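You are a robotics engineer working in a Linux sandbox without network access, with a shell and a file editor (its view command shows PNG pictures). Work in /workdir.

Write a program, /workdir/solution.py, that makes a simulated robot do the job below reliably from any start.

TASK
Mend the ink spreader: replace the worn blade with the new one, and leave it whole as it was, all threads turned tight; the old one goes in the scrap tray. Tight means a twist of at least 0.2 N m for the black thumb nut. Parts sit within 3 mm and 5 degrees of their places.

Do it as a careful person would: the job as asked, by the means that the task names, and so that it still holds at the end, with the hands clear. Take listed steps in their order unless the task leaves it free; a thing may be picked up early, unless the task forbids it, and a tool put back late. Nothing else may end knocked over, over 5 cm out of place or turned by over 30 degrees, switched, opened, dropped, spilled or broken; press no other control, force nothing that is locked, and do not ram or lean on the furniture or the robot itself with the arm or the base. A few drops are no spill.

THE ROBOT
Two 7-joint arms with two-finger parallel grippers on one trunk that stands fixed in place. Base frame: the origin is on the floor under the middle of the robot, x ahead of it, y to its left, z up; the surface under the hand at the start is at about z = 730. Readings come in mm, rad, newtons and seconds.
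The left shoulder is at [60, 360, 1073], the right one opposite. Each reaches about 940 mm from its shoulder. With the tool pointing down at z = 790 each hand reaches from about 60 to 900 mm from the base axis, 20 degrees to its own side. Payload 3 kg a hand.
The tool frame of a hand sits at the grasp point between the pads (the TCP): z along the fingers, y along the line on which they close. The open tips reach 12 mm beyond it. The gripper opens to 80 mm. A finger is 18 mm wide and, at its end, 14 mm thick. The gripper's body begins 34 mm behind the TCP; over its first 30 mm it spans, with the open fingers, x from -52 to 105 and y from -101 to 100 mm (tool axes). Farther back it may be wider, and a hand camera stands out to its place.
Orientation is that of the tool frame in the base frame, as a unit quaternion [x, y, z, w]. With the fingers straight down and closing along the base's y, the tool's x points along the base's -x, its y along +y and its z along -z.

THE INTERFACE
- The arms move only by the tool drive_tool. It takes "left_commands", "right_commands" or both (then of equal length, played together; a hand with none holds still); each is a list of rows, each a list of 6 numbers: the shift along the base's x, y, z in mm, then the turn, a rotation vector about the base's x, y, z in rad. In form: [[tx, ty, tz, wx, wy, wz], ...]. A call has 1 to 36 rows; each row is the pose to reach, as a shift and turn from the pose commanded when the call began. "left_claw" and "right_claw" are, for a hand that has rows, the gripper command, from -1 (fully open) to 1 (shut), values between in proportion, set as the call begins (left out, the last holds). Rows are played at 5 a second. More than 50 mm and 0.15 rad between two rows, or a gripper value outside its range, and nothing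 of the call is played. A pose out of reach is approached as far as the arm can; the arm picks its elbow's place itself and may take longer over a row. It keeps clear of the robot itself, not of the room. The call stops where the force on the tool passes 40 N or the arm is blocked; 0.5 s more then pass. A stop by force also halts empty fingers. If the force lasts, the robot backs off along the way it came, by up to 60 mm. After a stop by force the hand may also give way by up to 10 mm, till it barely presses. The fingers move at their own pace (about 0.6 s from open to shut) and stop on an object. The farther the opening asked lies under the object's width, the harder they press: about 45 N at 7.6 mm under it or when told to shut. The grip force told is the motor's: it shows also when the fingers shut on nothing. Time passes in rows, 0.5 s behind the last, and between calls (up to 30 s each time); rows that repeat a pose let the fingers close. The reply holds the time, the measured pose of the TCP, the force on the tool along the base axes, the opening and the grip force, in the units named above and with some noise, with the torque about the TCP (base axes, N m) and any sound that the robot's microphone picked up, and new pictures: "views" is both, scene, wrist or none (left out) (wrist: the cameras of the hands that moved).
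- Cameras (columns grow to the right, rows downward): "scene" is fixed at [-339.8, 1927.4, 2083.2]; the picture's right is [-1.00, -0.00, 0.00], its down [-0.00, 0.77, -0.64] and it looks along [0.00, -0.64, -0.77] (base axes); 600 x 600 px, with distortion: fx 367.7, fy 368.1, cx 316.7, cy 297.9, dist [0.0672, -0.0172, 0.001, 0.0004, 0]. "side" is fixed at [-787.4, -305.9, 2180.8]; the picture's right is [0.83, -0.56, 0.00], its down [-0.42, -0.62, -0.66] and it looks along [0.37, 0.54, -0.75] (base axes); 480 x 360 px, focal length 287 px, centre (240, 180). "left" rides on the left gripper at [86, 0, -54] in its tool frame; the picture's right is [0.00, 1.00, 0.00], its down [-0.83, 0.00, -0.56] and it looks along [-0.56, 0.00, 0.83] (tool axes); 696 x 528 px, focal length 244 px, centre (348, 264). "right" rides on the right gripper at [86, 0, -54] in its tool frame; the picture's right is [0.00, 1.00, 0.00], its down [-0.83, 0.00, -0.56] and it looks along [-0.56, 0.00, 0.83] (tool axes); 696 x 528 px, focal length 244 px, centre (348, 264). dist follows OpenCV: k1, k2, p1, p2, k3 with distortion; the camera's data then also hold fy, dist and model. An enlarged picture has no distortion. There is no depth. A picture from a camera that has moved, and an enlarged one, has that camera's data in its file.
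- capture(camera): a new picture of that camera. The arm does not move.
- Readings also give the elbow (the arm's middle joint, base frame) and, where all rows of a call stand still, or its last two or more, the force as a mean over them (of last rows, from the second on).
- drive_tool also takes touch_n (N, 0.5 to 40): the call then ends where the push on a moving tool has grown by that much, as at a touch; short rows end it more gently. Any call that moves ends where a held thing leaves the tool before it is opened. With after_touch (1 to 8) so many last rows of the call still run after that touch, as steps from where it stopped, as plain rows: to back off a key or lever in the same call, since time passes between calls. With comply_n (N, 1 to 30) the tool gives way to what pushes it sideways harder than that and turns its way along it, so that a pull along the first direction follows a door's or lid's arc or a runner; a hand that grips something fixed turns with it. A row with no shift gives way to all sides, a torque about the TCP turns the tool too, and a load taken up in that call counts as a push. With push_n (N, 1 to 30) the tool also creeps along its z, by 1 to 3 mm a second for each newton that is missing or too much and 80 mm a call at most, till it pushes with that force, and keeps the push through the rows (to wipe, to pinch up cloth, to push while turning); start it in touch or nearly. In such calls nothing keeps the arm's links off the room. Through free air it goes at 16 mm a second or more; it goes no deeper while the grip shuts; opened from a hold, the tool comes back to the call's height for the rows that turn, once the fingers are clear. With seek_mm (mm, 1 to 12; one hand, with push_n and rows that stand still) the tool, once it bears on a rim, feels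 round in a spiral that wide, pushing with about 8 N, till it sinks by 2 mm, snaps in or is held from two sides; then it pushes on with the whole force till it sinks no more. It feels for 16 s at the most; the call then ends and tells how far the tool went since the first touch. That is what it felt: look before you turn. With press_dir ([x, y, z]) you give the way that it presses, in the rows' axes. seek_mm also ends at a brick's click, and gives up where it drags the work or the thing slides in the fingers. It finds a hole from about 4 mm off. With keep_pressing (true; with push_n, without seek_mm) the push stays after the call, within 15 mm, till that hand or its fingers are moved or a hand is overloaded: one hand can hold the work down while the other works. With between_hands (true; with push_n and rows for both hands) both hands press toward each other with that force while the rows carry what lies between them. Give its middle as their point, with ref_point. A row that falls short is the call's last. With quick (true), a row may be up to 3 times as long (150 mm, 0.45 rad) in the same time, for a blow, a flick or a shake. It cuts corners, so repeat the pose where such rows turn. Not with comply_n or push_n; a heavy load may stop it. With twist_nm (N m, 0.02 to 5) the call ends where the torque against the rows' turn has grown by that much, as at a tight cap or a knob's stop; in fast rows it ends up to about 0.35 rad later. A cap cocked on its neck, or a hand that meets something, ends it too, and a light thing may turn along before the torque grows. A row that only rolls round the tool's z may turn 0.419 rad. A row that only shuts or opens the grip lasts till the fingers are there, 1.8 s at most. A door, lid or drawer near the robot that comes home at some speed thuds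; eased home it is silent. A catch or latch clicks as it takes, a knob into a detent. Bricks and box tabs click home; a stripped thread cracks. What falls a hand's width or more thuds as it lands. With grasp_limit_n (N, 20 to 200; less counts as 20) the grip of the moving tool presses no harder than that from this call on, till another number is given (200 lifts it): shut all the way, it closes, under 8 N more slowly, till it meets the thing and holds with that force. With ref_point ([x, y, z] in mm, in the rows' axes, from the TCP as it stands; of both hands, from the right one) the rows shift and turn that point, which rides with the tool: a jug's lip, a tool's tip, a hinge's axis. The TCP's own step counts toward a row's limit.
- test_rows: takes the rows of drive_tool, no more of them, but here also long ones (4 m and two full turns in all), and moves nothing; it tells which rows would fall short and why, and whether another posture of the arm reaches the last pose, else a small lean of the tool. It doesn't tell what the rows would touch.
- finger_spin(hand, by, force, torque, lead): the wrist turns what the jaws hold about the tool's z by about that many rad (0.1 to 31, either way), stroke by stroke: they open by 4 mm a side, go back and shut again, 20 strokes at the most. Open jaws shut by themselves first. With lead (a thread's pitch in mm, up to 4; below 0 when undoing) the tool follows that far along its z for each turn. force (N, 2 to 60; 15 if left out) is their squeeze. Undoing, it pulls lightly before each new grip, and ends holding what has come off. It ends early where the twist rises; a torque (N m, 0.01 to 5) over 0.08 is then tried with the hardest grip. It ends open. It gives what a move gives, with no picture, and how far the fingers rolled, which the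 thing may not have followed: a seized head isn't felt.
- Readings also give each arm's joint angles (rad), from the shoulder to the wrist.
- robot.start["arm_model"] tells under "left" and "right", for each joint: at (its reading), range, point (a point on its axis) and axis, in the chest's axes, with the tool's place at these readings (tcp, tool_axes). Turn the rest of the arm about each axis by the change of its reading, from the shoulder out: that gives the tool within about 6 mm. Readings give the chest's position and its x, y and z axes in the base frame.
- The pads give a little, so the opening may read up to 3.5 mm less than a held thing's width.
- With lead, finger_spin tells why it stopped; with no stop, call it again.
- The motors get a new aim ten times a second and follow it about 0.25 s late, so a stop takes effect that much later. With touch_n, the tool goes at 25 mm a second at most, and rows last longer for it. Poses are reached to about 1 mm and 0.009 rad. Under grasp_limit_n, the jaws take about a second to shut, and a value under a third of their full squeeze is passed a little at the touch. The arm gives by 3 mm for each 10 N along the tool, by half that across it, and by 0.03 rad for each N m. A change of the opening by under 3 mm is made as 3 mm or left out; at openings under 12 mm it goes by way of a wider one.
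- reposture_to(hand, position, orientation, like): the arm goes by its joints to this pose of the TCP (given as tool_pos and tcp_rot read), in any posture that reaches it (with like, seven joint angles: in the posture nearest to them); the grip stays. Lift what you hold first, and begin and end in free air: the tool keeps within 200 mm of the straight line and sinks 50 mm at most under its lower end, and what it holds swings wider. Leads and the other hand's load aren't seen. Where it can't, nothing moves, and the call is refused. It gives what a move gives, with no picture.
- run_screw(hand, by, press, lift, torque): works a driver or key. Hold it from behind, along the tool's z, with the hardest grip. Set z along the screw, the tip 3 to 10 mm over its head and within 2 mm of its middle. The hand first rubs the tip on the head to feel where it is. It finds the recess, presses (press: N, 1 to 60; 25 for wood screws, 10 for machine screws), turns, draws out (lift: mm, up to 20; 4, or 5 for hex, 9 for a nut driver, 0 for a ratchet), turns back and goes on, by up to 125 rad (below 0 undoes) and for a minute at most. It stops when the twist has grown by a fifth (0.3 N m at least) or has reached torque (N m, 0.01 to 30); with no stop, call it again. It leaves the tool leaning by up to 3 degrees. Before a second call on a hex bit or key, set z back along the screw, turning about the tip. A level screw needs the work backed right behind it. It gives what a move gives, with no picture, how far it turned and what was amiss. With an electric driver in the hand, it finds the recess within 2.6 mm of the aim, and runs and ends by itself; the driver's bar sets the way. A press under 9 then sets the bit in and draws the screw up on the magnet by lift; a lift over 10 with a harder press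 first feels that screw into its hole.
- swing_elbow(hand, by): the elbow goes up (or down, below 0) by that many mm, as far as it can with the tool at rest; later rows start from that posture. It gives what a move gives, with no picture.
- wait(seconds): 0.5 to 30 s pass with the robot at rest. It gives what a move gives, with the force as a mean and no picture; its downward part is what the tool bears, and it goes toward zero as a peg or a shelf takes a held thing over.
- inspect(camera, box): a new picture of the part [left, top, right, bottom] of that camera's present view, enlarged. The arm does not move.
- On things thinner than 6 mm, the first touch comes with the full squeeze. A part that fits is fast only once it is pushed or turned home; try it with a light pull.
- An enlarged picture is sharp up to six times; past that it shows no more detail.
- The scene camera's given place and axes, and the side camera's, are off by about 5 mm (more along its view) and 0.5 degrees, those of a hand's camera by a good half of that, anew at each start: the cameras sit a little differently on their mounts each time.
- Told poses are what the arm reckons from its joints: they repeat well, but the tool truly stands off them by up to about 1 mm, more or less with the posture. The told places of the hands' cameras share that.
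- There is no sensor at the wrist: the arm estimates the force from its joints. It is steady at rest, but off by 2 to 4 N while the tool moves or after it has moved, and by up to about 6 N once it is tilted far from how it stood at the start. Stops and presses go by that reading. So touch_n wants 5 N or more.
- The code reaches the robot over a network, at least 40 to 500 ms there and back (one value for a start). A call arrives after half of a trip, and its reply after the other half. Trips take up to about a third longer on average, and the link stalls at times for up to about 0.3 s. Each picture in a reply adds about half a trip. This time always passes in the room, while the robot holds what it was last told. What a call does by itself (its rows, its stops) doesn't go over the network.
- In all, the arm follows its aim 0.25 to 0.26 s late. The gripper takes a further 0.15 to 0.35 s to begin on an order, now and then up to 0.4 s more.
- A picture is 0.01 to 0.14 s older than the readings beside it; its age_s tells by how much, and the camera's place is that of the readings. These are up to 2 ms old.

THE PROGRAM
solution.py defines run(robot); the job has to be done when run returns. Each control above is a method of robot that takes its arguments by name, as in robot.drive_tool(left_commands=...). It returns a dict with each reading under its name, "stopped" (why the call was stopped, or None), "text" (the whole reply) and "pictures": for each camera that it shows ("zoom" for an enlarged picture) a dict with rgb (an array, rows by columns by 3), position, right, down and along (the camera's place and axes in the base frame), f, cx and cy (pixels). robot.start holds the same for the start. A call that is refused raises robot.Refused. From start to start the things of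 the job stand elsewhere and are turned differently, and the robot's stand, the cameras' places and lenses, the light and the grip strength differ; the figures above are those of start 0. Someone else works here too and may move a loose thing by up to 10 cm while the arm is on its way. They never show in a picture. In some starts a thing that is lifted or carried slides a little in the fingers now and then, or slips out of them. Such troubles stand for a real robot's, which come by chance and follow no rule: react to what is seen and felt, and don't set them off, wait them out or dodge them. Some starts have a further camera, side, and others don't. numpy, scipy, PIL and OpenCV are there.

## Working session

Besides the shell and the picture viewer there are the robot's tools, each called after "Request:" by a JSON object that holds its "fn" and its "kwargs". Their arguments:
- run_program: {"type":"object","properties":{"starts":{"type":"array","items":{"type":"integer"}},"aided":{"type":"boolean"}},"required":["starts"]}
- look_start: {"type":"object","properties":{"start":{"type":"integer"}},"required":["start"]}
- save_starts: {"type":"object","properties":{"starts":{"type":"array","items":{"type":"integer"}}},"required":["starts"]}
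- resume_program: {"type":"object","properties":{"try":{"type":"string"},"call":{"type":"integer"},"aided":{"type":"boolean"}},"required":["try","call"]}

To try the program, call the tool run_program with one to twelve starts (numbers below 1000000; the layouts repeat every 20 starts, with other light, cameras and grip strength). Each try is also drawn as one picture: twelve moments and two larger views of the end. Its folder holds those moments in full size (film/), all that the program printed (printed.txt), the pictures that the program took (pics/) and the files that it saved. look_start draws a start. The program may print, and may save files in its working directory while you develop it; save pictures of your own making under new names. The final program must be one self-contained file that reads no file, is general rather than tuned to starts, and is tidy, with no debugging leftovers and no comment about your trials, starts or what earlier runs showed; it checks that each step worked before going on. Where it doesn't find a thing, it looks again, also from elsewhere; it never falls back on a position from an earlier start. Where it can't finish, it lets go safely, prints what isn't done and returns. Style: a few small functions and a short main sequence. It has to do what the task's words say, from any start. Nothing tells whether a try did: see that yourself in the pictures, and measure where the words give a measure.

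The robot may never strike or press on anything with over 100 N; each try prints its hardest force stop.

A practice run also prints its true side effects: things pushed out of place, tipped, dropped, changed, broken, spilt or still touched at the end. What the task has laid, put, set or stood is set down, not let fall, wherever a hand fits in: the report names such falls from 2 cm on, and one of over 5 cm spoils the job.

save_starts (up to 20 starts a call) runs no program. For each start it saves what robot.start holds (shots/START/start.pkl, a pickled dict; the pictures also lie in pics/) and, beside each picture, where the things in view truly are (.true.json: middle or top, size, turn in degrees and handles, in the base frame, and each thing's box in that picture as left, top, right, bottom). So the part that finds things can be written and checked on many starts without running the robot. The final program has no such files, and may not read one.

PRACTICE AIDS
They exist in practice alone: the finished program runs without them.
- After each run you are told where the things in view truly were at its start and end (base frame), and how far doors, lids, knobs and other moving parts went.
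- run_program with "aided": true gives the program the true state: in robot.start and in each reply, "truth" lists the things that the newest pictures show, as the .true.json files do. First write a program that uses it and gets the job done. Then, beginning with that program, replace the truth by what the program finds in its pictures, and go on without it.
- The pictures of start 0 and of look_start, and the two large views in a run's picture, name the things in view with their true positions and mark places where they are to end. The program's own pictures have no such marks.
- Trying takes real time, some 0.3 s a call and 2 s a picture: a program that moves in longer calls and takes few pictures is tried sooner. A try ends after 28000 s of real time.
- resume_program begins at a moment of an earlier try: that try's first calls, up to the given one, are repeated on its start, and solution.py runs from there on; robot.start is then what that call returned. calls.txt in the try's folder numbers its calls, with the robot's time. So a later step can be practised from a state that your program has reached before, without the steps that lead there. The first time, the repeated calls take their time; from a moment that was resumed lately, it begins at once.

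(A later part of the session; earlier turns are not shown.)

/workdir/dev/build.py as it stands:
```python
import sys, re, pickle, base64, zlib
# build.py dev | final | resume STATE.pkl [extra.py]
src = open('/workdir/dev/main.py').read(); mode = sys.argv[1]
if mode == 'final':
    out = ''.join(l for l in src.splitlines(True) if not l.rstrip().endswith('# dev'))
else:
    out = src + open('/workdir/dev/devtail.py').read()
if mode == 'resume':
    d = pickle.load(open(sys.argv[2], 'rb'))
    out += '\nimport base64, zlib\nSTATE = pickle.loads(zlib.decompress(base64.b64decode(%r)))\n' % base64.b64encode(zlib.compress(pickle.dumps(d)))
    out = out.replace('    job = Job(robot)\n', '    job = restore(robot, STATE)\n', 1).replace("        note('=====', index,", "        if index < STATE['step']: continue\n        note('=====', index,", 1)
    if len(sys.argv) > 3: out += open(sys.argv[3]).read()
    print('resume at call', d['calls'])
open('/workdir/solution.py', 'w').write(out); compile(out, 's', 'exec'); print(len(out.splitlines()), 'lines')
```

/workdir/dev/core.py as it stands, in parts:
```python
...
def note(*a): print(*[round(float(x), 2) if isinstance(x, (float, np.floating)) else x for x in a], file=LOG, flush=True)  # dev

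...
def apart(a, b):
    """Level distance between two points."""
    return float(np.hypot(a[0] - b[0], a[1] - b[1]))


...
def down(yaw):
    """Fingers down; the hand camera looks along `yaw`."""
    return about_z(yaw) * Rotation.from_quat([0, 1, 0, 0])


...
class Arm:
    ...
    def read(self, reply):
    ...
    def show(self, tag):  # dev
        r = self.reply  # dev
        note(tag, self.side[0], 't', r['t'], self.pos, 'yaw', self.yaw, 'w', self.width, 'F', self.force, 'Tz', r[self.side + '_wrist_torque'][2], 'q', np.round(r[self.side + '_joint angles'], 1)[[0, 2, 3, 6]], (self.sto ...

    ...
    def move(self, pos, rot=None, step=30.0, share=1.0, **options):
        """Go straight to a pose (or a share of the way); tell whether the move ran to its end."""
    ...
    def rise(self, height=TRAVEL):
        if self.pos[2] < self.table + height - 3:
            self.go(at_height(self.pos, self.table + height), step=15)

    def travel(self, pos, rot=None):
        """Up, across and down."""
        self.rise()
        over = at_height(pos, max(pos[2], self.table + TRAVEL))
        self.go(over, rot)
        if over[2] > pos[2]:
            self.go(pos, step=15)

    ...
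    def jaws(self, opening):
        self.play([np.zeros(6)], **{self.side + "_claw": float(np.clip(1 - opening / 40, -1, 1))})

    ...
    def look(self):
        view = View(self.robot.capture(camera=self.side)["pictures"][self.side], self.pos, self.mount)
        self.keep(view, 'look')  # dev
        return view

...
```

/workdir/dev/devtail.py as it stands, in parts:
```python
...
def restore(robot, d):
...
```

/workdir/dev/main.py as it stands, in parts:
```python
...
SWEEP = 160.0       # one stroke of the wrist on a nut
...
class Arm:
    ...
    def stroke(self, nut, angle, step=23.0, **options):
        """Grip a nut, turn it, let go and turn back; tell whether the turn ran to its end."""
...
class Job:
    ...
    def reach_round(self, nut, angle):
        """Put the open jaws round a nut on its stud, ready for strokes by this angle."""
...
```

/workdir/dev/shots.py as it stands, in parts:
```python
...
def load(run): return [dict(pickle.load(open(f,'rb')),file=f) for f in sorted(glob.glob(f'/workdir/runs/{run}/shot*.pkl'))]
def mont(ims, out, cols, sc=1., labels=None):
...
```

```bash
cd /workdir; cat > dev/x_strip.py <<'EOF'

def _run(robot):
    job = restore(robot, STATE)
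    nut = job.nuts[1]; nut.undone = 0
    arm = job.reach_round(nut, -SWEEP)
    def yaw():
        r = robot.capture(camera=arm.side)
        return [(t.get('middle'), t.get('turn', t.get('turned'))) for t in r['truth'] if 'black thumb' in t['name'] and apart(t['middle'], arm.pos) < 20] if isinstance(r['truth'], list) else r['truth']
    note(yaw())
    for step in (2.5, 2.5, 8, 23, 23):
        arm.stroke(nut, -100, step=step); note(step, yaw())
    for tq in (1.0, 2.0):
        r = robot.finger_spin(hand=arm.side, by=3, force=60, torque=tq); arm.read(r); arm.show('fs'); note(yaw())
    arm.jaws(42); arm.rise()
    arm.travel(np.array([640., 100, 930]), down(0))
    rot = Rotation.from_rotvec([0, -0.75, 0]) * down(0)
    arm.move(arm.pos, rot); arm.look(); arm.look([174, 132, 522, 396])
EOF
grep -n "truth" dev/t*.py dev/core.py dev/base.py | head -5; python3 dev/build.py resume runs/017_start12/state12.pkl dev/x_strip.py
```

```text
dev/t1.py:7:    nuts=np.array(sorted([t['centre'] for t in S[0]['truth']+S[1]['truth'] if t['name']=='black thumb nut'],key=lambda p:p[1])); c=np.array([nuts[0,0],(nuts[:,1].min()+nuts[:,1].max())/2,787.8])
dev/base.py:50:        p.update(tag=tag, side=s.side, tool=s.pos.copy(), quat=s.rot.as_quat(), width=s.width, truth=r.get('truth'))
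dev/base.py:53:def truth(r, name):
dev/base.py:54:    return [t for t in r['truth'] if t['name'] == name]
resume at call 661
988 lines
```

```bash
cd /workdir; python3 -c "
import json,glob
f=sorted(glob.glob('shots/12/**/*left*.true.json',recursive=True))[0]; d=json.load(open(f)); print(str(d)[:600])"; sed -i "s/return \[(t.get.*/return [(t['centre'], [v for k, v in t.items() if 'turn' in k or 'yaw' in k]) for t in r['truth'] if t['name'] == 'black thumb nut' and apart(t['centre'], arm.pos) < 20]/" dev/x_strip.py; python3 dev/build.py resume runs/017_start12/state12.pkl dev/x_strip.py
```

```text
{'time_s': 0.0, 'things': [{'name': 'new blade', 'centre': [442.0, -76.0, 734.0], 'size': [200.0, 50.0, 9.0], 'yaw': 93.0, 'tilt': 0, 'foot_top_z': [730.0, 739.0], 'box': [0, 91, 169, 149]}, {'name': 'long clamp bar', 'centre': [581.0, 40.0, 768.0], 'size': [200.0, 22.0, 10.0], 'yaw': -90.0, 'tilt': 0, 'foot_top_z': [763.0, 773.0], 'box': [122, 226, 269, 243]}, {'name': 'black thumb nut', 'centre': [581.0, 105.0, 780.0], 'size': [28.0, 28.0, 15.0], 'yaw': -90.0, 'tilt': 0, 'foot_top_z': [773.0, 788.0], 'box': [227, 229, 250, 250]}, {'name': 'black thumb nut', 'centre': [581.0, 40.0, 780.0], 's
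resume at call 661
988 lines
```

Request:
{"fn": "resume_program", "kwargs": {"try": "017_start12", "call": 661, "aided": true}}

```text
start 12: the program crashed; ended at 1066 s after 16 calls; force stops 0; side effects: blade nut0 is still touched; picture: runs/018_start12/film.png
truly, at the start (base frame, mm): new blade middle [442.0, -76.0, 734.0], turned 93.0 degrees; long clamp bar middle [581.0, 40.0, 768.0], turned -90.0 degrees; black thumb nut middle [581.0, 105.0, 780.0], turned -90.0 degrees; black thumb nut middle [581.0, 40.0, 780.0], turned -90.0 degrees; black thumb nut middle [581.0, -25.0, 780.0], turned -90.0 degrees; worn blade middle [568.0, 40.0, 758.0], turned -90.0 degrees; blade scrap top [531.0, 244.0, 734.0], turned -70.0 degrees; scrap tray middle [531.0, 244.0, 742.0], turned -70.0 degrees; squeegee handle middle [615.0, 40.0, 760.0], turned -90.0 degrees; drop block middle [550.0, 490.0, 742.0], turned -100.0 degrees; letter t block middle [655.0, 495.0, 742.0], turned 80.0 degrees; red lock middle [445.0, 540.0, 740.0], turned -75.0 degrees; squeegee leaflet middle [853.0, 85.0, 863.0], turned -86.0 degrees
truly, at the end (base frame, mm): new blade middle [569.0, 39.0, 758.0], turned -90.0 degrees; long clamp bar middle [582.0, 40.0, 768.0], turned -90.0 degrees; black thumb nut middle [582.0, 104.0, 780.0], turned -93.0 degrees; black thumb nut middle [500.0, 37.0, 737.0], turned -2.0 degrees; black thumb nut middle [582.0, -26.0, 780.0], turned -90.0 degrees; worn blade middle [529.0, 243.0, 738.0], turned 20.0 degrees; blade scrap top [531.0, 244.0, 734.0], turned -70.0 degrees; squeegee handle middle [616.0, 39.0, 760.0], turned -90.0 degrees; scrap tray middle [531.0, 244.0, 742.0], turned -70.0 degrees; squeegee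 leaflet middle [853.0, 85.0, 863.0], turned -86.0 degrees; red thumb nut middle [480.0, -535.0, 737.0], turned -90.0 degrees; red thumb nut middle [545.0, -535.0, 737.0], turned -90.0 degrees; corner guide middle [495.0, -610.0, 738.0], turned 4.0 degrees; corner guide middle [577.0, -610.0, 738.0], turned -85.0 degrees; drop block middle [550.0, 490.0, 742.0], turned -100.0 degrees; letter t block middle [655.0, 495.0, 742.0], turned 80.0 degrees
Traceback (most recent call last):
  File "solution.py", line 967, in run
    try: _run(Counted(robot))
         ~~~~^^^^^^^^^^^^^^^^
  File "solution.py", line 982, in _run
    arm.stroke(nut, -100, step=step); note(step, yaw())
    ~~~~~~~~~~^^^^^^^^^^^^^^^^^^^^^^
  File "solution.py", line 451, in stroke
    free = self.roll(angle, step, **options)
  File "solution.py", line 440, in roll
    self.play([np.r_[0, 0, 0, UP * np.radians(angle) * k / count] for k in range(1, count + 1)], **options)
    ~~~~~~~~~^^^^^^^^^^^^^^^^^^^^^^^^^^^^^^^^^^^^^^^^^^^^^^^^^^^^^^^^^^^^^^^^^^^^^^^^^^^^^^^^^^^^^^^^^^^^^^
  File "solution.py", line 379, in play
    self.read(self.robot.drive_tool(**options))
              ~~~~~~~~~~~~~~~~~~~~~^^^^^^^^^^^
  File "solution.py", line 935, in call
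    return f(*a, **k)
Refused: the rows must be a list of 1 to 36 entries
```

```bash
cd /workdir; sed -i "s/arm.stroke(nut, -100, step=step)/arm.stroke(nut, -80 if step < 3 else -160, step=step)/" dev/x_strip.py; python3 dev/build.py resume runs/017_start12/state12.pkl dev/x_strip.py
```

```text
resume at call 661
988 lines
```

Request:
{"fn": "resume_program", "kwargs": {"try": "017_start12", "call": 661, "aided": true}}

```text
start 12: the program ran to its end; ended at 1147 s after 45 calls; force stops 0; side effects: none; picture: runs/019_start12/film.png
truly, at the start (base frame, mm): new blade middle [442.0, -76.0, 734.0], turned 93.0 degrees; long clamp bar middle [581.0, 40.0, 768.0], turned -90.0 degrees; black thumb nut middle [581.0, 105.0, 780.0], turned -90.0 degrees; black thumb nut middle [581.0, 40.0, 780.0], turned -90.0 degrees; black thumb nut middle [581.0, -25.0, 780.0], turned -90.0 degrees; worn blade middle [568.0, 40.0, 758.0], turned -90.0 degrees; blade scrap top [531.0, 244.0, 734.0], turned -70.0 degrees; scrap tray middle [531.0, 244.0, 742.0], turned -70.0 degrees; squeegee handle middle [615.0, 40.0, 760.0], turned -90.0 degrees; drop block middle [550.0, 490.0, 742.0], turned -100.0 degrees; letter t block middle [655.0, 495.0, 742.0], turned 80.0 degrees; red lock middle [445.0, 540.0, 740.0], turned -75.0 degrees; squeegee leaflet middle [853.0, 85.0, 863.0], turned -86.0 degrees
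truly, at the end (base frame, mm): new blade middle [568.0, 40.0, 758.0], turned -91.0 degrees; long clamp bar middle [581.0, 41.0, 768.0], turned -91.0 degrees; black thumb nut middle [581.0, 106.0, 780.0], turned -102.0 degrees; black thumb nut middle [500.0, 37.0, 737.0], turned -2.0 degrees; black thumb nut middle [580.0, -24.0, 780.0], turned -90.0 degrees; worn blade middle [529.0, 243.0, 738.0], turned 20.0 degrees; blade scrap top [531.0, 244.0, 734.0], turned -70.0 degrees; squeegee handle middle [615.0, 40.0, 760.0], turned -90.0 degrees; squeegee leaflet middle [853.0, 85.0, 863.0], turned -86.0 degrees; scrap tray middle [531.0, 244.0, 742.0], turned -70.0 degrees; red thumb nut middle [480.0, -535.0, 737.0], turned -90.0 degrees; red thumb nut middle [545.0, -535.0, 737.0], turned -90.0 degrees; corner guide middle [495.0, -610.0, 738.0], turned 4.0 degrees; corner guide middle [577.0, -610.0, 738.0], turned -85.0 degrees; short clamp bar middle [680.0, -535.0, 735.0], turned 1.0 degrees; corner guide middle [659.0, -610.0, 738.0], turned -176.0 degrees
```

```bash
cd /workdir; cut -c1-260 runs/019_start12/log.txt; cd dev; python3 -c "
import shots
S=shots.load('019_start12'); print(len(S)); shots.mont([S[-1]['rgb'][::-1,::-1]],'/tmp/m.png',1)"; ls ../runs/019_start12/pics | tail -3
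```

```text
    match 104 ring_outline [580.16 105.27 788.3 ] [ 0.64 -0.56] 0.83 
   measure thumb nut [ 0.64 -0.56  0.  ] [0. 0. 0.] 0.0
    settle 1 [-0.2  -0.11  0.  ] [ 0.07 -0.22 -0.06]
[([581.0, 105.0, 780.0], [-92.0])]
  stroke 0.00 l t 1066.4 [580.9 105.2 790.5] yaw -44.6 w 26.2 47.0 F [-0.4  2.4  0.6] Tz -0.03 q [ 0.3  0.1  2.1 -0.2]  
2.5 [([581.0, 105.0, 780.0], [-94.0])]
  stroke 0.00 l t 1077.3 [580.6 105.3 790.5] yaw -44.7 w 26.2 47.6 F [1.8 3.1 0.3] Tz 0.24 q [ 0.3  0.1  2.1 -0.2]  
2.5 [([581.0, 105.0, 780.0], [-96.0])]
  stroke 0.00 l t 1086.0 [580.7 105.  790.8] yaw -124.2 w 26.5 47.4 F [ 2.9 -1.   0.8] Tz 0.37 q [ 0.   0.4  2.1 -1.4]  
8 [([581.0, 105.0, 780.0], [-98.0])]
  stroke 0.00 l t 1092.5 [580.7 104.6 791. ] yaw -124.6 w 26.5 47.1 F [2.1 0.9 0.1] Tz 0.29 q [ 0.   0.4  2.1 -1.4]  
23 [([581.0, 105.0, 780.0], [-99.0])]
  stroke 0.00 l t 1099.0 [580.5 104.3 791. ] yaw -124.2 w 26.5 46.8 F [1.9 0.  0. ] Tz 0.28 q [ 0.   0.4  2.1 -1.4]  
23 [([581.0, 105.0, 780.0], [-100.0])]
fs l t 1111.8 [581.2 105.  791.3] yaw -137.1 w 40.5 0.1 F [ 0.5 -0.7  0.5] Tz -0.07 q [-0.   0.4  2.1 -1.6]  ['fingers rolled: 3.002', 'strokes: 2']
[([581.0, 105.0, 780.0], [-101.0])]
fs l t 1129.3 [581.  105.3 791.3] yaw -188.9 w 41.6 0.1 F [-0.3  0.   0.5] Tz 0.04 q [-0.2  0.6  2.1 -2.4]  ['fingers rolled: 3.002', 'strokes: 3']
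[([581.0, 106.0, 780.0], [-102.0])]
2
763_left.png
765_zoom.json
765_zoom.png
```

```bash
cd /workdir/runs/019_start12/pics; python3 -c "
import cv2,numpy as np
a=cv2.imread('763_left.png')[::-1,::-1]; b=cv2.imread('765_zoom.png')[::-1,::-1]; cv2.imwrite('/tmp/m.png',np.hstack([a,cv2.resize(b,(696,528))]))"
```

```text
(no output)
```

View /tmp/m.png

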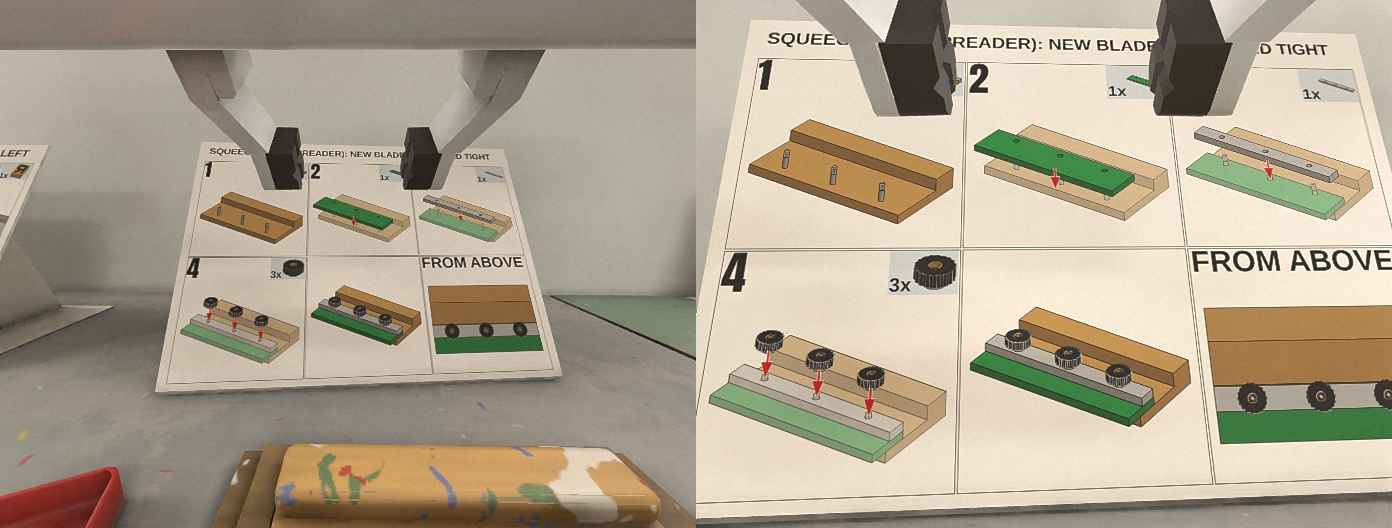

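```bash
cd /workdir; python3 dev/build.py dev
```

```text
967 lines
```

Request:
{"fn": "run_program", "kwargs": {"starts": [20,22,23,24,25,26,28,29,30,31,34,39]}}

```text
start 20: the program ran to its end; ended at 1452 s after 825 calls; force stops 0; side effects: none; picture: runs/020_start20/film.png
truly, at the start (base frame, mm): new blade middle [645.0, -108.0, 734.0], turned 14.0 degrees; long clamp bar middle [731.0, 90.0, 768.0], turned -90.0 degrees; black thumb nut middle [731.0, 155.0, 780.0], turned -90.0 degrees; black thumb nut middle [731.0, 90.0, 780.0], turned -90.0 degrees; black thumb nut middle [731.0, 25.0, 780.0], turned -90.0 degrees; worn blade middle [718.0, 90.0, 758.0], turned -90.0 degrees; blade scrap top [685.0, 310.0, 734.0], turned -86.0 degrees; scrap tray middle [685.0, 310.0, 742.0], turned -86.0 degrees; squeegee handle middle [765.0, 90.0, 760.0], turned -90.0 degrees
truly, at the end (base frame, mm): new blade middle [718.0, 90.0, 758.0], turned -90.0 degrees; long clamp bar middle [731.0, 91.0, 768.0], turned -90.0 degrees; black thumb nut middle [731.0, 156.0, 780.0], turned -90.0 degrees; black thumb nut middle [731.0, 91.0, 780.0], turned -91.0 degrees; black thumb nut middle [731.0, 26.0, 780.0], turned -88.0 degrees; worn blade middle [686.0, 312.0, 738.0], turned 4.0 degrees; blade scrap top [685.0, 311.0, 734.0], turned -86.0 degrees; red thumb nut middle [630.0, -485.0, 737.0], turned -90.0 degrees; red lock middle [595.0, 590.0, 740.0], turned -75.0 degrees; corner guide middle [645.0, -560.0, 738.0], turned 4.0 degrees; red thumb nut middle [695.0, -485.0, 737.0], turned -90.0 degrees; scrap tray middle [685.0, 311.0, 742.0], turned -86.0 degrees; drop block middle [700.0, 540.0, 742.0], turned -100.0 degrees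; letter r block middle [595.0, 700.0, 742.0], turned -165.0 degrees; corner guide middle [727.0, -560.0, 738.0], turned -85.0 degrees
retry: fit_strip the clamp bar is not where it should be
The blade is replaced and the three nuts are tight.

start 22: the program ran to its end; ended at 1223 s after 780 calls; force stops 0; side effects: none; picture: runs/020_start22/film.png
truly, at the start (base frame, mm): new blade middle [594.0, -324.0, 734.0], turned 180.0 degrees; long clamp bar middle [681.0, -60.0, 768.0], turned -90.0 degrees; black thumb nut middle [681.0, 5.0, 780.0], turned -90.0 degrees; black thumb nut middle [681.0, -60.0, 780.0], turned -90.0 degrees; black thumb nut middle [681.0, -125.0, 780.0], turned -90.0 degrees; worn blade middle [668.0, -60.0, 758.0], turned -90.0 degrees; blade scrap top [822.0, 223.0, 734.0], turned -82.0 degrees; squeegee handle middle [715.0, -60.0, 760.0], turned -90.0 degrees; scrap tray middle [822.0, 223.0, 742.0], turned -82.0 degrees; drop block middle [650.0, 390.0, 742.0], turned -100.0 degrees; letter t block middle [755.0, 395.0, 742.0], turned 80.0 degrees; red lock middle [545.0, 440.0, 740.0], turned -75.0 degrees; red thumb nut middle [580.0, -635.0, 737.0], turned -90.0 degrees
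truly, at the end (base frame, mm): new blade middle [668.0, -59.0, 758.0], turned -89.0 degrees; long clamp bar middle [681.0, -60.0, 768.0], turned -89.0 degrees; black thumb nut middle [681.0, 5.0, 780.0], turned -92.0 degrees; black thumb nut middle [681.0, -60.0, 780.0], turned -92.0 degrees; black thumb nut middle [681.0, -125.0, 780.0], turned -88.0 degrees; worn blade middle [818.0, 221.0, 738.0], turned 9.0 degrees; blade scrap top [823.0, 223.0, 734.0], turned -82.0 degrees; red lock middle [545.0, 440.0, 740.0], turned -75.0 degrees; letter r block middle [545.0, 550.0, 742.0], turned -165.0 degrees; drop block middle [650.0, 390.0, 742.0], turned -100.0 degrees; red thumb nut middle [580.0, -635.0, 737.0], turned -90.0 degrees; letter n block middle [540.0, 670.0, 742.0], turned -82.0 degrees; red thumb nut middle [645.0, -635.0, 737.0], turned -90.0 degrees
The blade is replaced and the three nuts are tight.

start 23: the program ran to its end; ended at 1297 s after 820 calls; force stops 0; side effects: none; picture: runs/020_start23/film.png
truly, at the start (base frame, mm): new blade middle [449.0, -154.0, 734.0], turned 105.0 degrees; long clamp bar middle [581.0, -60.0, 768.0], turned -90.0 degrees; black thumb nut middle [581.0, 5.0, 780.0], turned -90.0 degrees; black thumb nut middle [581.0, -60.0, 780.0], turned -90.0 degrees; black thumb nut middle [581.0, -125.0, 780.0], turned -90.0 degrees; worn blade middle [568.0, -60.0, 758.0], turned -90.0 degrees; blade scrap top [511.0, 208.0, 734.0], turned -86.0 degrees; scrap tray middle [511.0, 208.0, 742.0], turned -86.0 degrees; drop block middle [550.0, 390.0, 742.0], turned -100.0 degrees; squeegee handle middle [615.0, -60.0, 760.0], turned -90.0 degrees; letter t block middle [655.0, 395.0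, 742.0], turned 80.0 degrees; red thumb nut middle [480.0, -635.0, 737.0], turned -90.0 degrees; red thumb nut middle [545.0, -635.0, 737.0], turned -90.0 degrees; red lock middle [445.0, 440.0, 740.0], turned -75.0 degrees
truly, at the end (base frame, mm): new blade middle [568.0, -61.0, 758.0], turned -90.0 degrees; long clamp bar middle [581.0, -61.0, 768.0], turned -90.0 degrees; black thumb nut middle [581.0, 5.0, 780.0], turned -88.0 degrees; black thumb nut middle [581.0, -60.0, 780.0], turned -104.0 degrees; black thumb nut middle [581.0, -125.0, 780.0], turned -109.0 degrees; worn blade middle [509.0, 206.0, 738.0], turned 4.0 degrees; blade scrap top [511.0, 207.0, 734.0], turned -86.0 degrees; red lock middle [445.0, 440.0, 740.0], turned -75.0 degrees; letter r block middle [445.0, 550.0, 742.0], turned -165.0 degrees; drop block middle [550.0, 390.0, 742.0], turned -100.0 degrees; red thumb nut middle [480.0, -635.0, 737.0], turned -90.0 degrees; scrap tray middle [511.0, 207.0, 742.0], turned -86.0 degrees; letter n block middle [440.0, 670.0, 742.0], turned -82.0 degrees; letter t block middle [655.0, 395.0, 742.0], turned 80.0 degrees; red thumb nut middle [545.0, -635.0, 737.0], turned -90.0 degrees; corner guide middle [495.0, -710.0, 738.0], turned 4.0 degrees
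retry: screw_on a nut has slid in the fingers
The blade is replaced and the three nuts are tight.

start 24: the program ran to its end; ended at 1296 s after 789 calls; force stops 0; side effects: none; picture: runs/020_start24/film.png
truly, at the start (base frame, mm): new blade middle [735.0, -151.0, 734.0], turned -151.0 degrees; long clamp bar middle [681.0, 90.0, 768.0], turned -90.0 degrees; black thumb nut middle [681.0, 155.0, 780.0], turned -90.0 degrees; black thumb nut middle [681.0, 90.0, 780.0], turned -90.0 degrees; black thumb nut middle [681.0, 25.0, 780.0], turned -90.0 degrees; worn blade middle [668.0, 90.0, 758.0], turned -90.0 degrees; blade scrap top [633.0, 368.0, 734.0], turned -98.0 degrees; scrap tray middle [633.0, 368.0, 742.0], turned -98.0 degrees; drop block middle [650.0, 540.0, 742.0], turned -100.0 degrees; squeegee handle middle [715.0, 90.0, 760.0], turned -90.0 degrees; red lock middle [545.0, 590.0, 740.0], turned -75.0 degrees; red thumb nut middle [580.0, -485.0, 737.0], turned -90.0 degrees; red thumb nut middle [645.0, -485.0, 737.0], turned -90.0 degrees; letter t block middle [755.0, 545.0, 742.0], turned 80.0 degrees
truly, at the end (base frame, mm): new blade middle [668.0, 90.0, 758.0], turned -90.0 degrees; long clamp bar middle [681.0, 90.0, 768.0], turned -90.0 degrees; black thumb nut middle [681.0, 155.0, 780.0], turned -90.0 degrees; black thumb nut middle [681.0, 90.0, 780.0], turned -98.0 degrees; black thumb nut middle [681.0, 25.0, 780.0], turned -108.0 degrees; worn blade middle [633.0, 366.0, 738.0], turned -8.0 degrees; blade scrap top [632.0, 367.0, 734.0], turned -98.0 degrees; red thumb nut middle [580.0, -485.0, 737.0], turned -90.0 degrees; red lock middle [545.0, 590.0, 740.0], turned -75.0 degrees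; corner guide middle [595.0, -560.0, 738.0], turned 4.0 degrees; scrap tray middle [632.0, 367.0, 742.0], turned -98.0 degrees; red thumb nut middle [645.0, -485.0, 737.0], turned -90.0 degrees; drop block middle [650.0, 540.0, 742.0], turned -100.0 degrees; corner guide middle [677.0, -560.0, 738.0], turned -85.0 degrees; letter r block middle [545.0, 700.0, 742.0], turned -165.0 degrees
The blade is replaced and the three nuts are tight.

start 25: the program ran to its end; ended at 1423 s after 774 calls; force stops 0; side effects: none; picture: runs/020_start25/film.png
truly, at the start (base frame, mm): new blade middle [626.0, 176.0, 734.0], turned 70.0 degrees; long clamp bar middle [731.0, 90.0, 768.0], turned -90.0 degrees; black thumb nut middle [731.0, 155.0, 780.0], turned -90.0 degrees; black thumb nut middle [731.0, 90.0, 780.0], turned -90.0 degrees; black thumb nut middle [731.0, 25.0, 780.0], turned -90.0 degrees; worn blade middle [718.0, 90.0, 758.0], turned -90.0 degrees; blade scrap top [733.0, 380.0, 734.0], turned -101.0 degrees; scrap tray middle [733.0, 380.0, 742.0], turned -101.0 degrees; red lock middle [595.0, 590.0, 740.0], turned -75.0 degrees; drop block middle [700.0, 540.0, 742.0], turned -100.0 degrees; squeegee handle middle [765.0, 90.0, 760.0], turned -90.0 degrees; red thumb nut middle [695.0, -485.0, 737.0], turned -90.0 degrees; red thumb nut middle [630.0, -485.0, 737.0], turned -90.0 degrees
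truly, at the end (base frame, mm): new blade middle [718.0, 90.0, 758.0], turned -90.0 degrees; long clamp bar middle [731.0, 91.0, 768.0], turned -90.0 degrees; black thumb nut middle [731.0, 155.0, 780.0], turned -89.0 degrees; black thumb nut middle [731.0, 90.0, 780.0], turned -90.0 degrees; black thumb nut middle [731.0, 25.0, 780.0], turned -88.0 degrees; worn blade middle [731.0, 380.0, 738.0], turned -11.0 degrees; blade scrap top [733.0, 380.0, 734.0], turned -101.0 degrees; red thumb nut middle [630.0, -485.0, 737.0], turned -90.0 degrees; red lock middle [595.0, 590.0, 740.0], turned -75.0 degrees; corner guide middle [645.0, -560.0, 738.0], turned 4.0 degrees; red thumb nut middle [695.0, -485.0, 737.0], turned -90.0 degrees; drop block middle [700.0, 540.0, 742.0], turned -100.0 degrees; scrap tray middle [733.0, 380.0, 742.0], turned -101.0 degrees; letter r block middle [595.0, 700.0, 742.0], turned -165.0 degrees; corner guide middle [727.0, -560.0, 738.0], turned -85.0 degrees
The blade is replaced and the three nuts are tight.

start 26: the program ran to its end; ended at 780 s after 447 calls; force stops 0; side effects: none; picture: runs/020_start26/film.png
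truly, at the start (base frame, mm): new blade middle [635.0, -201.0, 734.0], turned -180.0 degrees; long clamp bar middle [731.0, 40.0, 768.0], turned -90.0 degrees; black thumb nut middle [731.0, 105.0, 780.0], turned -90.0 degrees; black thumb nut middle [731.0, 40.0, 780.0], turned -90.0 degrees; black thumb nut middle [731.0, -25.0, 780.0], turned -90.0 degrees; worn blade middle [718.0, 40.0, 758.0], turned -90.0 degrees; blade scrap top [667.0, 286.0, 734.0], turned -83.0 degrees; scrap tray middle [667.0, 286.0, 742.0], turned -83.0 degrees; red lock middle [595.0, 540.0, 740.0], turned -75.0 degrees; drop block middle [700.0, 490.0, 742.0], turned -100.0 degrees; squeegee handle middle [765.0, 40.0, 760.0], turned -90.0 degrees
truly, at the end (base frame, mm): new blade middle [635.0, -201.0, 734.0], turned -180.0 degrees; long clamp bar middle [590.0, 41.0, 735.0], turned -90.0 degrees; black thumb nut middle [650.0, 130.0, 737.0], turned -4.0 degrees; black thumb nut middle [650.0, 41.0, 737.0], turned -3.0 degrees; black thumb nut middle [650.0, -52.0, 737.0], turned -95.0 degrees; worn blade middle [667.0, 286.0, 738.0], turned 7.0 degrees; blade scrap top [667.0, 286.0, 734.0], turned -83.0 degrees; red lock middle [595.0, 540.0, 740.0], turned -75.0 degrees; red thumb nut middle [630.0, -535.0, 737.0], turned -90.0 degrees; letter r block middle [595.0, 650.0, 742.0], turned -165.0 degrees; scrap tray middle [667.0, 286.0, 742.0], turned -83.0 degrees; drop block middle [700.0, 490.0, 742.0], turned -100.0 degrees; corner guide middle [645.0, -610.0, 738.0], turned 4.0 degrees; red thumb nut middle [695.0, -535.0, 737.0], turned -90.0 degrees
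retry: scrap_worn_blade the worn blade is not to be seen
retry: scrap_worn_blade the worn blade is not to be seen
retry: scrap_worn_blade the worn blade is not to be seen
retry: scrap_worn_blade the worn blade is not to be seen
retry: scrap_worn_blade the worn blade is not to be seen
Stopped while putting the worn blade in the scrap tray: the worn blade is not to be seen. Not done: putting the worn blade in the scrap tray; fitting the new blade; fitting the clamp bar; screwing nut 1 on; screwing nut 3 on; screwing nut 2 on

start 28: the program ran to its end; ended at 1304 s after 771 calls; force stops 0; side effects: none; picture: runs/020_start28/film.png
truly, at the start (base frame, mm): new blade middle [605.0, -324.0, 734.0], turned 164.0 degrees; long clamp bar middle [631.0, -110.0, 768.0], turned -90.0 degrees; black thumb nut middle [631.0, -45.0, 780.0], turned -90.0 degrees; black thumb nut middle [631.0, -110.0, 780.0], turned -90.0 degrees; black thumb nut middle [631.0, -175.0, 780.0], turned -90.0 degrees; worn blade middle [618.0, -110.0, 758.0], turned -90.0 degrees; blade scrap top [578.0, 159.0, 734.0], turned -85.0 degrees; scrap tray middle [578.0, 159.0, 742.0], turned -85.0 degrees; squeegee handle middle [665.0, -110.0, 760.0], turned -90.0 degrees; drop block middle [600.0, 340.0, 742.0], turned -100.0 degrees; letter t block middle [705.0, 345.0, 742.0], turned 80.0 degrees; red lock middle [495.0, 390.0, 740.0], turned -75.0 degrees
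truly, at the end (base frame, mm): new blade middle [619.0, -110.0, 758.0], turned -90.0 degrees; long clamp bar middle [631.0, -110.0, 768.0], turned -89.0 degrees; black thumb nut middle [631.0, -45.0, 780.0], turned -90.0 degrees; black thumb nut middle [631.0, -110.0, 780.0], turned -90.0 degrees; black thumb nut middle [632.0, -175.0, 780.0], turned -87.0 degrees; worn blade middle [577.0, 160.0, 738.0], turned 5.0 degrees; blade scrap top [578.0, 159.0, 734.0], turned -85.0 degrees; red lock middle [495.0, 390.0, 740.0], turned -75.0 degrees; letter r block middle [495.0, 500.0, 742.0], turned -165.0 degrees; drop block middle [600.0, 340.0, 742.0], turned -100.0 degrees; letter n block middle [490.0, 620.0, 742.0], turned -82.0 degrees; red thumb nut middle [530.0, -685.0, 737.0], turned -90.0 degrees; letter t block middle [705.0, 345.0, 742.0], turned 80.0 degrees; scrap tray middle [578.0, 159.0, 742.0], turned -85.0 degrees; red thumb nut middle [595.0, -685.0, 737.0], turned -90.0 degrees; leaf block middle [495.0, 740.0, 742.0], turned -10.0 degrees
The blade is replaced and the three nuts are tight.

start 29: the program ran to its end; ended at 1413 s after 788 calls; force stops 1, the hardest at 40 N; side effects: none; picture: runs/020_start29/film.png
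truly, at the start (base frame, mm): new blade middle [501.0, -271.0, 734.0], turned -168.0 degrees; long clamp bar middle [581.0, -60.0, 768.0], turned -90.0 degrees; black thumb nut middle [581.0, 5.0, 780.0], turned -90.0 degrees; black thumb nut middle [581.0, -60.0, 780.0], turned -90.0 degrees; black thumb nut middle [581.0, -125.0, 780.0], turned -90.0 degrees; worn blade middle [568.0, -60.0, 758.0], turned -90.0 degrees; blade scrap top [628.0, 189.0, 734.0], turned -97.0 degrees; scrap tray middle [628.0, 189.0, 742.0], turned -97.0 degrees; squeegee leaflet middle [791.0, -162.0, 863.0], turned -87.0 degrees; drop block middle [550.0, 390.0, 742.0], turned -100.0 degrees; letter t block middle [655.0, 395.0, 742.0], turned 80.0 degrees; squeegee handle middle [615.0, -60.0, 760.0], turned -90.0 degrees; red lock middle [445.0, 440.0, 740.0], turned -75.0 degrees; letter r block middle [445.0, 550.0, 742.0], turned -165.0 degrees
truly, at the end (base frame, mm): new blade middle [568.0, -59.0, 758.0], turned -90.0 degrees; long clamp bar middle [581.0, -60.0, 768.0], turned -89.0 degrees; black thumb nut middle [580.0, 5.0, 780.0], turned -88.0 degrees; black thumb nut middle [581.0, -60.0, 780.0], turned -92.0 degrees; black thumb nut middle [581.0, -125.0, 780.0], turned -88.0 degrees; worn blade middle [624.0, 190.0, 738.0], turned -7.0 degrees; blade scrap top [627.0, 189.0, 734.0], turned -97.0 degrees; red lock middle [445.0, 440.0, 740.0], turned -75.0 degrees; letter r block middle [445.0, 550.0, 742.0], turned -165.0 degrees; drop block middle [550.0, 390.0, 742.0], turned -100.0 degrees; red thumb nut middle [480.0, -635.0, 737.0], turned -90.0 degrees; letter n block middle [440.0, 670.0, 742.0], turned -82.0 degrees; letter t block middle [655.0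, 395.0, 742.0], turned 80.0 degrees; red thumb nut middle [545.0, -635.0, 737.0], turned -90.0 degrees; corner guide middle [495.0, -710.0, 738.0], turned 4.0 degrees; scrap tray middle [627.0, 189.0, 742.0], turned -97.0 degrees
retry: lift_bar the clamp bar does not come up
The blade is replaced and the three nuts are tight.

start 30: the program ran to its end; ended at 1391 s after 793 calls; force stops 0; side effects: none; picture: runs/020_start30/film.png
truly, at the start (base frame, mm): new blade middle [467.0, 20.0, 734.0], turned 86.0 degrees; long clamp bar middle [581.0, -10.0, 768.0], turned -90.0 degrees; black thumb nut middle [581.0, 55.0, 780.0], turned -90.0 degrees; black thumb nut middle [581.0, -10.0, 780.0], turned -90.0 degrees; black thumb nut middle [581.0, -75.0, 780.0], turned -90.0 degrees; worn blade middle [568.0, -10.0, 758.0], turned -90.0 degrees; blade scrap top [629.0, 277.0, 734.0], turned -102.0 degrees; squeegee handle middle [615.0, -10.0, 760.0], turned -90.0 degrees; scrap tray middle [629.0, 277.0, 742.0], turned -102.0 degrees; drop block middle [550.0, 440.0, 742.0], turned -100.0 degrees; letter t block middle [655.0, 445.0, 742.0], turned 80.0 degrees; squeegee leaflet middle [868.0, -101.0, 863.0], turned -98.0 degrees; red lock middle [445.0, 490.0, 740.0], turned -75.0 degrees; letter r block middle [445.0, 600.0, 742.0], turned -165.0 degrees
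truly, at the end (base frame, mm): new blade middle [568.0, -9.0, 758.0], turned -91.0 degrees; long clamp bar middle [581.0, -10.0, 768.0], turned -90.0 degrees; black thumb nut middle [581.0, 56.0, 780.0], turned -87.0 degrees; black thumb nut middle [581.0, -9.0, 780.0], turned -88.0 degrees; black thumb nut middle [580.0, -74.0, 780.0], turned -108.0 degrees; worn blade middle [631.0, 274.0, 738.0], turned -11.0 degrees; blade scrap top [629.0, 276.0, 734.0], turned -102.0 degrees; red lock middle [445.0, 490.0, 740.0], turned -75.0 degrees; drop block middle [550.0, 440.0, 742.0], turned -100.0 degrees; letter r block middle [445.0, 600.0, 742.0], turned -165.0 degrees; red thumb nut middle [480.0, -585.0, 737.0], turned -90.0 degrees; red thumb nut middle [545.0, -585.0, 737.0], turned -90.0 degrees; letter t block middle [655.0, 445.0, 742.0], turned 80.0 degrees; corner guide middle [495.0, -660.0, 738.0], turned 4.0 degrees; scrap tray middle [629.0, 276.0, 742.0], turned -102.0 degrees; corner guide middle [577.0, -660.0, 738.0], turned -85.0 degrees
retry: screw_on the thumb nut is not where it should be
The blade is replaced and the three nuts are tight.

start 31: the program ran to its end; ended at 1316 s after 776 calls; force stops 0; side effects: none; picture: runs/020_start31/film.png
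truly, at the start (base frame, mm): new blade middle [653.0, -199.0, 734.0], turned 116.0 degrees; long clamp bar middle [681.0, 40.0, 768.0], turned -90.0 degrees; black thumb nut middle [681.0, 105.0, 780.0], turned -90.0 degrees; black thumb nut middle [681.0, 40.0, 780.0], turned -90.0 degrees; black thumb nut middle [681.0, -25.0, 780.0], turned -90.0 degrees; worn blade middle [668.0, 40.0, 758.0], turned -90.0 degrees; blade scrap top [704.0, 320.0, 734.0], turned -82.0 degrees; scrap tray middle [704.0, 320.0, 742.0], turned -82.0 degrees; drop block middle [650.0, 490.0, 742.0], turned -100.0 degrees; squeegee handle middle [715.0, 40.0, 760.0], turned -90.0 degrees; red lock middle [545.0, 540.0, 740.0], turned -75.0 degrees; letter t block middle [755.0, 495.0, 742.0], turned 80.0 degrees
truly, at the end (base frame, mm): new blade middle [668.0, 40.0, 758.0], turned -90.0 degrees; long clamp bar middle [681.0, 40.0, 768.0], turned -90.0 degrees; black thumb nut middle [680.0, 105.0, 780.0], turned -93.0 degrees; black thumb nut middle [681.0, 40.0, 780.0], turned -94.0 degrees; black thumb nut middle [681.0, -25.0, 780.0], turned -90.0 degrees; worn blade middle [704.0, 319.0, 738.0], turned 9.0 degrees; blade scrap top [704.0, 319.0, 734.0], turned -82.0 degrees; red lock middle [545.0, 540.0, 740.0], turned -75.0 degrees; red thumb nut middle [580.0, -535.0, 737.0], turned -90.0 degrees; drop block middle [650.0, 490.0, 742.0], turned -100.0 degrees; red thumb nut middle [645.0, -535.0, 737.0], turned -90.0 degrees; letter r block middle [545.0, 650.0, 742.0], turned -165.0 degrees; corner guide middle [595.0, -610.0, 738.0], turned 4.0 degrees; scrap tray middle [704.0, 319.0, 742.0], turned -82.0 degrees; corner guide middle [677.0, -610.0, 738.0], turned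 -85.0 degrees
The blade is replaced and the three nuts are tight.

start 34: the program ran to its end; ended at 1234 s after 774 calls; force stops 0; side effects: none; picture: runs/020_start34/film.png
truly, at the start (base frame, mm): new blade middle [604.0, -4.0, 734.0], turned 107.0 degrees; long clamp bar middle [731.0, 90.0, 768.0], turned -90.0 degrees; black thumb nut middle [731.0, 155.0, 780.0], turned -90.0 degrees; black thumb nut middle [731.0, 90.0, 780.0], turned -90.0 degrees; black thumb nut middle [731.0, 25.0, 780.0], turned -90.0 degrees; worn blade middle [718.0, 90.0, 758.0], turned -90.0 degrees; blade scrap top [715.0, 334.0, 734.0], turned -80.0 degrees; scrap tray middle [715.0, 334.0, 742.0], turned -80.0 degrees; squeegee handle middle [765.0, 90.0, 760.0], turned -90.0 degrees; red thumb nut middle [630.0, -485.0, 737.0], turned -90.0 degrees; red thumb nut middle [695.0, -485.0, 737.0], turned -90.0 degrees; drop block middle [700.0, 540.0, 742.0], turned -100.0 degrees; red lock middle [595.0, 590.0, 740.0], turned -75.0 degrees
truly, at the end (base frame, mm): new blade middle [718.0, 90.0, 758.0], turned -90.0 degrees; long clamp bar middle [731.0, 90.0, 768.0], turned -90.0 degrees; black thumb nut middle [731.0, 155.0, 780.0], turned -94.0 degrees; black thumb nut middle [731.0, 90.0, 780.0], turned -96.0 degrees; black thumb nut middle [731.0, 25.0, 780.0], turned -91.0 degrees; worn blade middle [715.0, 332.0, 738.0], turned 10.0 degrees; blade scrap top [715.0, 333.0, 734.0], turned -81.0 degrees; red thumb nut middle [630.0, -485.0, 737.0], turned -90.0 degrees; red lock middle [595.0, 590.0, 740.0], turned -75.0 degrees; corner guide middle [645.0, -560.0, 738.0], turned 4.0 degrees; red thumb nut middle [695.0, -485.0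, 737.0], turned -90.0 degrees; drop block middle [700.0, 540.0, 742.0], turned -100.0 degrees; scrap tray middle [715.0, 333.0, 742.0], turned -81.0 degrees; letter r block middle [595.0, 700.0, 742.0], turned -165.0 degrees; corner guide middle [727.0, -560.0, 738.0], turned -85.0 degrees
The blade is replaced and the three nuts are tight.

start 39: the program ran to its end; ended at 1600 s after 789 calls; force stops 0; side effects: none; picture: runs/020_start39/film.png
truly, at the start (base frame, mm): new blade middle [614.0, -130.0, 734.0], turned 2.0 degrees; long clamp bar middle [681.0, 40.0, 768.0], turned -90.0 degrees; black thumb nut middle [681.0, 105.0, 780.0], turned -90.0 degrees; black thumb nut middle [681.0, 40.0, 780.0], turned -90.0 degrees; black thumb nut middle [681.0, -25.0, 780.0], turned -90.0 degrees; worn blade middle [668.0, 40.0, 758.0], turned -90.0 degrees; blade scrap top [698.0, 279.0, 734.0], turned -65.0 degrees; squeegee leaflet middle [896.0, -66.0, 863.0], turned -95.0 degrees; squeegee handle middle [715.0, 40.0, 760.0], turned -90.0 degrees; scrap tray middle [698.0, 279.0, 742.0], turned -65.0 degrees; red thumb nut middle [645.0, -535.0, 737.0], turned -90.0 degrees; red thumb nut middle [580.0, -535.0, 737.0], turned -90.0 degrees
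truly, at the end (base frame, mm): new blade middle [667.0, 41.0, 758.0], turned -90.0 degrees; long clamp bar middle [681.0, 40.0, 768.0], turned -90.0 degrees; black thumb nut middle [681.0, 106.0, 780.0], turned -87.0 degrees; black thumb nut middle [681.0, 41.0, 780.0], turned -89.0 degrees; black thumb nut middle [681.0, -24.0, 780.0], turned -86.0 degrees; worn blade middle [697.0, 280.0, 738.0], turned 25.0 degrees; blade scrap top [697.0, 279.0, 734.0], turned -65.0 degrees; red lock middle [545.0, 540.0, 740.0], turned -75.0 degrees; red thumb nut middle [580.0, -535.0, 737.0], turned -90.0 degrees; drop block middle [650.0, 490.0, 742.0], turned -100.0 degrees; letter r block middle [545.0, 650.0, 742.0], turned -165.0 degrees; red thumb nut middle [645.0, -535.0, 737.0], turned -90.0 degrees; corner guide middle [595.0, -610.0, 738.0], turned 4.0 degrees; corner guide middle [677.0, -610.0, 738.0], turned -85.0 degrees; scrap tray middle [697.0, 279.0, 742.0], turned -65.0 degrees
The blade is replaced and the three nuts are tight.
```

```bash
cd /workdir; python3 dev/sum.py 020 | grep -v "seat error\|nut bottom"
```

```text
## 020_start20
  scores {'ring': [0.78, 0.78, 0.79, 0.8, 0.81], 'hole': [0.05, 0.06, 0.15, 0.19, 0.25], 'stud': [0.37, 0.4, 0.41, 0.43, 0.44]}
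  grip 46.9 calib [['0.15', '12'], ['0.27', '12']] studs miss ['0.03', '0.08', '0.06', '0.0', '0.0', '0.0'] max measure miss 0.33
  spins 6 slow strokes [-105, 14, -114, 34, -123, 34]
   TROUBLE the clamp bar is not where it should be
## 020_start22
  scores {'ring': [0.74, 0.77, 0.78, 0.8, 0.8], 'hole': [0.06, 0.26, 0.61, 0.66, 0.67], 'stud': [0.41, 0.42, 0.42, 0.46, 0.47]}
  grip 42.0 calib [['0.14', '12'], ['0.19', '12']] studs miss ['0.04', '0.09', '0.0', '0.0', '0.0'] max measure miss 0.09
  spins 6 slow strokes [-27, 106, -50, 34, 105, 99, 121]
## 020_start23
  scores {'ring': [0.74, 0.8, 0.81, 0.82, 0.82], 'hole': [0.03, 0.26, 0.53, 0.57, 0.61], 'stud': [0.36, 0.39, 0.4, 0.4, 0.47]}
  grip 35.9 calib [['0.11', '12'], ['0.32', '12']] studs miss ['0.05', '0.09', '0.0', '0.0', '0.0', '0.0'] max measure miss 0.12
  spins 6 slow strokes [-21, 112, -114, 33, -34, 119]
   TROUBLE a nut has slid in the fingers
## 020_start24
  scores {'ring': [0.78, 0.8, 0.82, 0.83, 0.83], 'hole': [0.03, 0.22, 0.69, 0.69, 0.7], 'stud': [0.39, 0.4, 0.41, 0.43, 0.44]}
  grip 47.9 calib [['0.26', '12'], ['0.09', '12']] studs miss ['0.09', '0.2', '0.0', '0.0', '0.0'] max measure miss 0.28
  spins 6 slow strokes [-116, 27, -92, 12, -98, 34]
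## 020_start25
  scores {'ring': [0.71, 0.77, 0.78, 0.81, 0.81], 'hole': [0.04, 0.17, 0.65, 0.68, 0.7], 'stud': [0.39, 0.41, 0.41, 0.45, 0.45]}
  grip 43.0 calib [['0.19', '12'], ['0.16', '12']] studs miss ['0.07', '0.02', '0.0', '0.0', '0.0'] max measure miss 0.13
  spins 6 slow strokes [-102, 14, -110, 33, 18, 12]
## 020_start26
  scores {'ring': [0.51, 0.72, 0.79, 0.81, 0.84]}
  grip 46.1 calib [['0.3', '12'], ['0.31', '12']] studs miss [] max measure miss 0.0
  spins 6 slow strokes []
   TROUBLE the worn blade is not to be seen
   TROUBLE the worn blade is not to be seen
   TROUBLE the worn blade is not to be seen
   TROUBLE the worn blade is not to be seen
   TROUBLE the worn blade is not to be seen
## 020_start28
  scores {'ring': [0.82, 0.83, 0.83, 0.83, 0.84], 'hole': [0.08, 0.25, 0.63, 0.69, 0.69], 'stud': [0.37, 0.37, 0.42, 0.45, 0.48]}
  grip 38.0 calib [['0.33', '12'], ['0.15', '12']] studs miss ['0.11', '0.07', '0.0', '0.0', '0.0'] max measure miss 0.16
  spins 6 slow strokes [111, 123, 110, 123, -26, 123]
## 020_start29
  scores {'ring': [0.82, 0.82, 0.83, 0.83, 0.83], 'hole': [0.06, 0.27, 0.45, 0.62, 0.64], 'stud': [0.34, 0.38, 0.4, 0.41, 0.41]}
  grip 46.0 calib [['0.17', '12'], ['0.12', '12']] studs miss ['0.09', '0.05', '0.0', '0.0', '0.0'] max measure miss 0.25
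  spins 6 slow strokes [-19, 105, -102, -17, 34, -31, 124]
   TROUBLE the clamp bar does not come up
## 020_start30
  scores {'ring': [0.04, 0.78, 0.79, 0.79, 0.8], 'hole': [0.05, 0.19, 0.63, 0.74, 0.75], 'stud': [0.36, 0.37, 0.4, 0.44, 0.46]}
  grip 36.9 calib [['0.16', '12'], ['0.25', '12']] studs miss ['0.04', '0.07', '0.0', '0.0', '0.0', '0.0'] max measure miss 0.18
  spins 6 slow strokes [-25, 116, -111, 18, -8, 104]
   TROUBLE the thumb nut is not where it should be
## 020_start31
  scores {'ring': [0.79, 0.79, 0.8, 0.8, 0.8], 'hole': [0.04, 0.27, 0.6, 0.62, 0.68], 'stud': [0.39, 0.41, 0.42, 0.45, 0.47]}
  grip 43.0 calib [['0.25', '12'], ['0.18', '12']] studs miss ['0.13', '0.09', '0.0', '0.0', '0.0'] max measure miss 0.15
  spins 6 slow strokes [115, 100, 122, -119, 33, -104, 34]
## 020_start34
  scores {'ring': [0.73, 0.74, 0.77, 0.81, 0.81], 'hole': [0.03, 0.25, 0.7, 0.7, 0.71], 'stud': [0.38, 0.4, 0.42, 0.43, 0.44]}
  grip 49.0 calib [['0.14', '12'], ['0.14', '12']] studs miss ['0.05', '0.07', '0.0', '0.0', '0.0'] max measure miss 0.13
  spins 6 slow strokes [-107, 34, -112, 8, -121, 34]
## 020_start39
  scores {'ring': [0.75, 0.78, 0.8, 0.8, 0.81], 'hole': [0.04, 0.26, 0.65, 0.7, 0.73], 'stud': [0.37, 0.37, 0.44, 0.46, 0.48]}
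  grip 37.0 calib [['0.18', '12'], ['0.24', '12']] studs miss ['0.02', '0.05', '0.0', '0.0', '0.0'] max measure miss 0.12
  spins 6 slow strokes [-23, 119, -122, 14, 25, 34]
```

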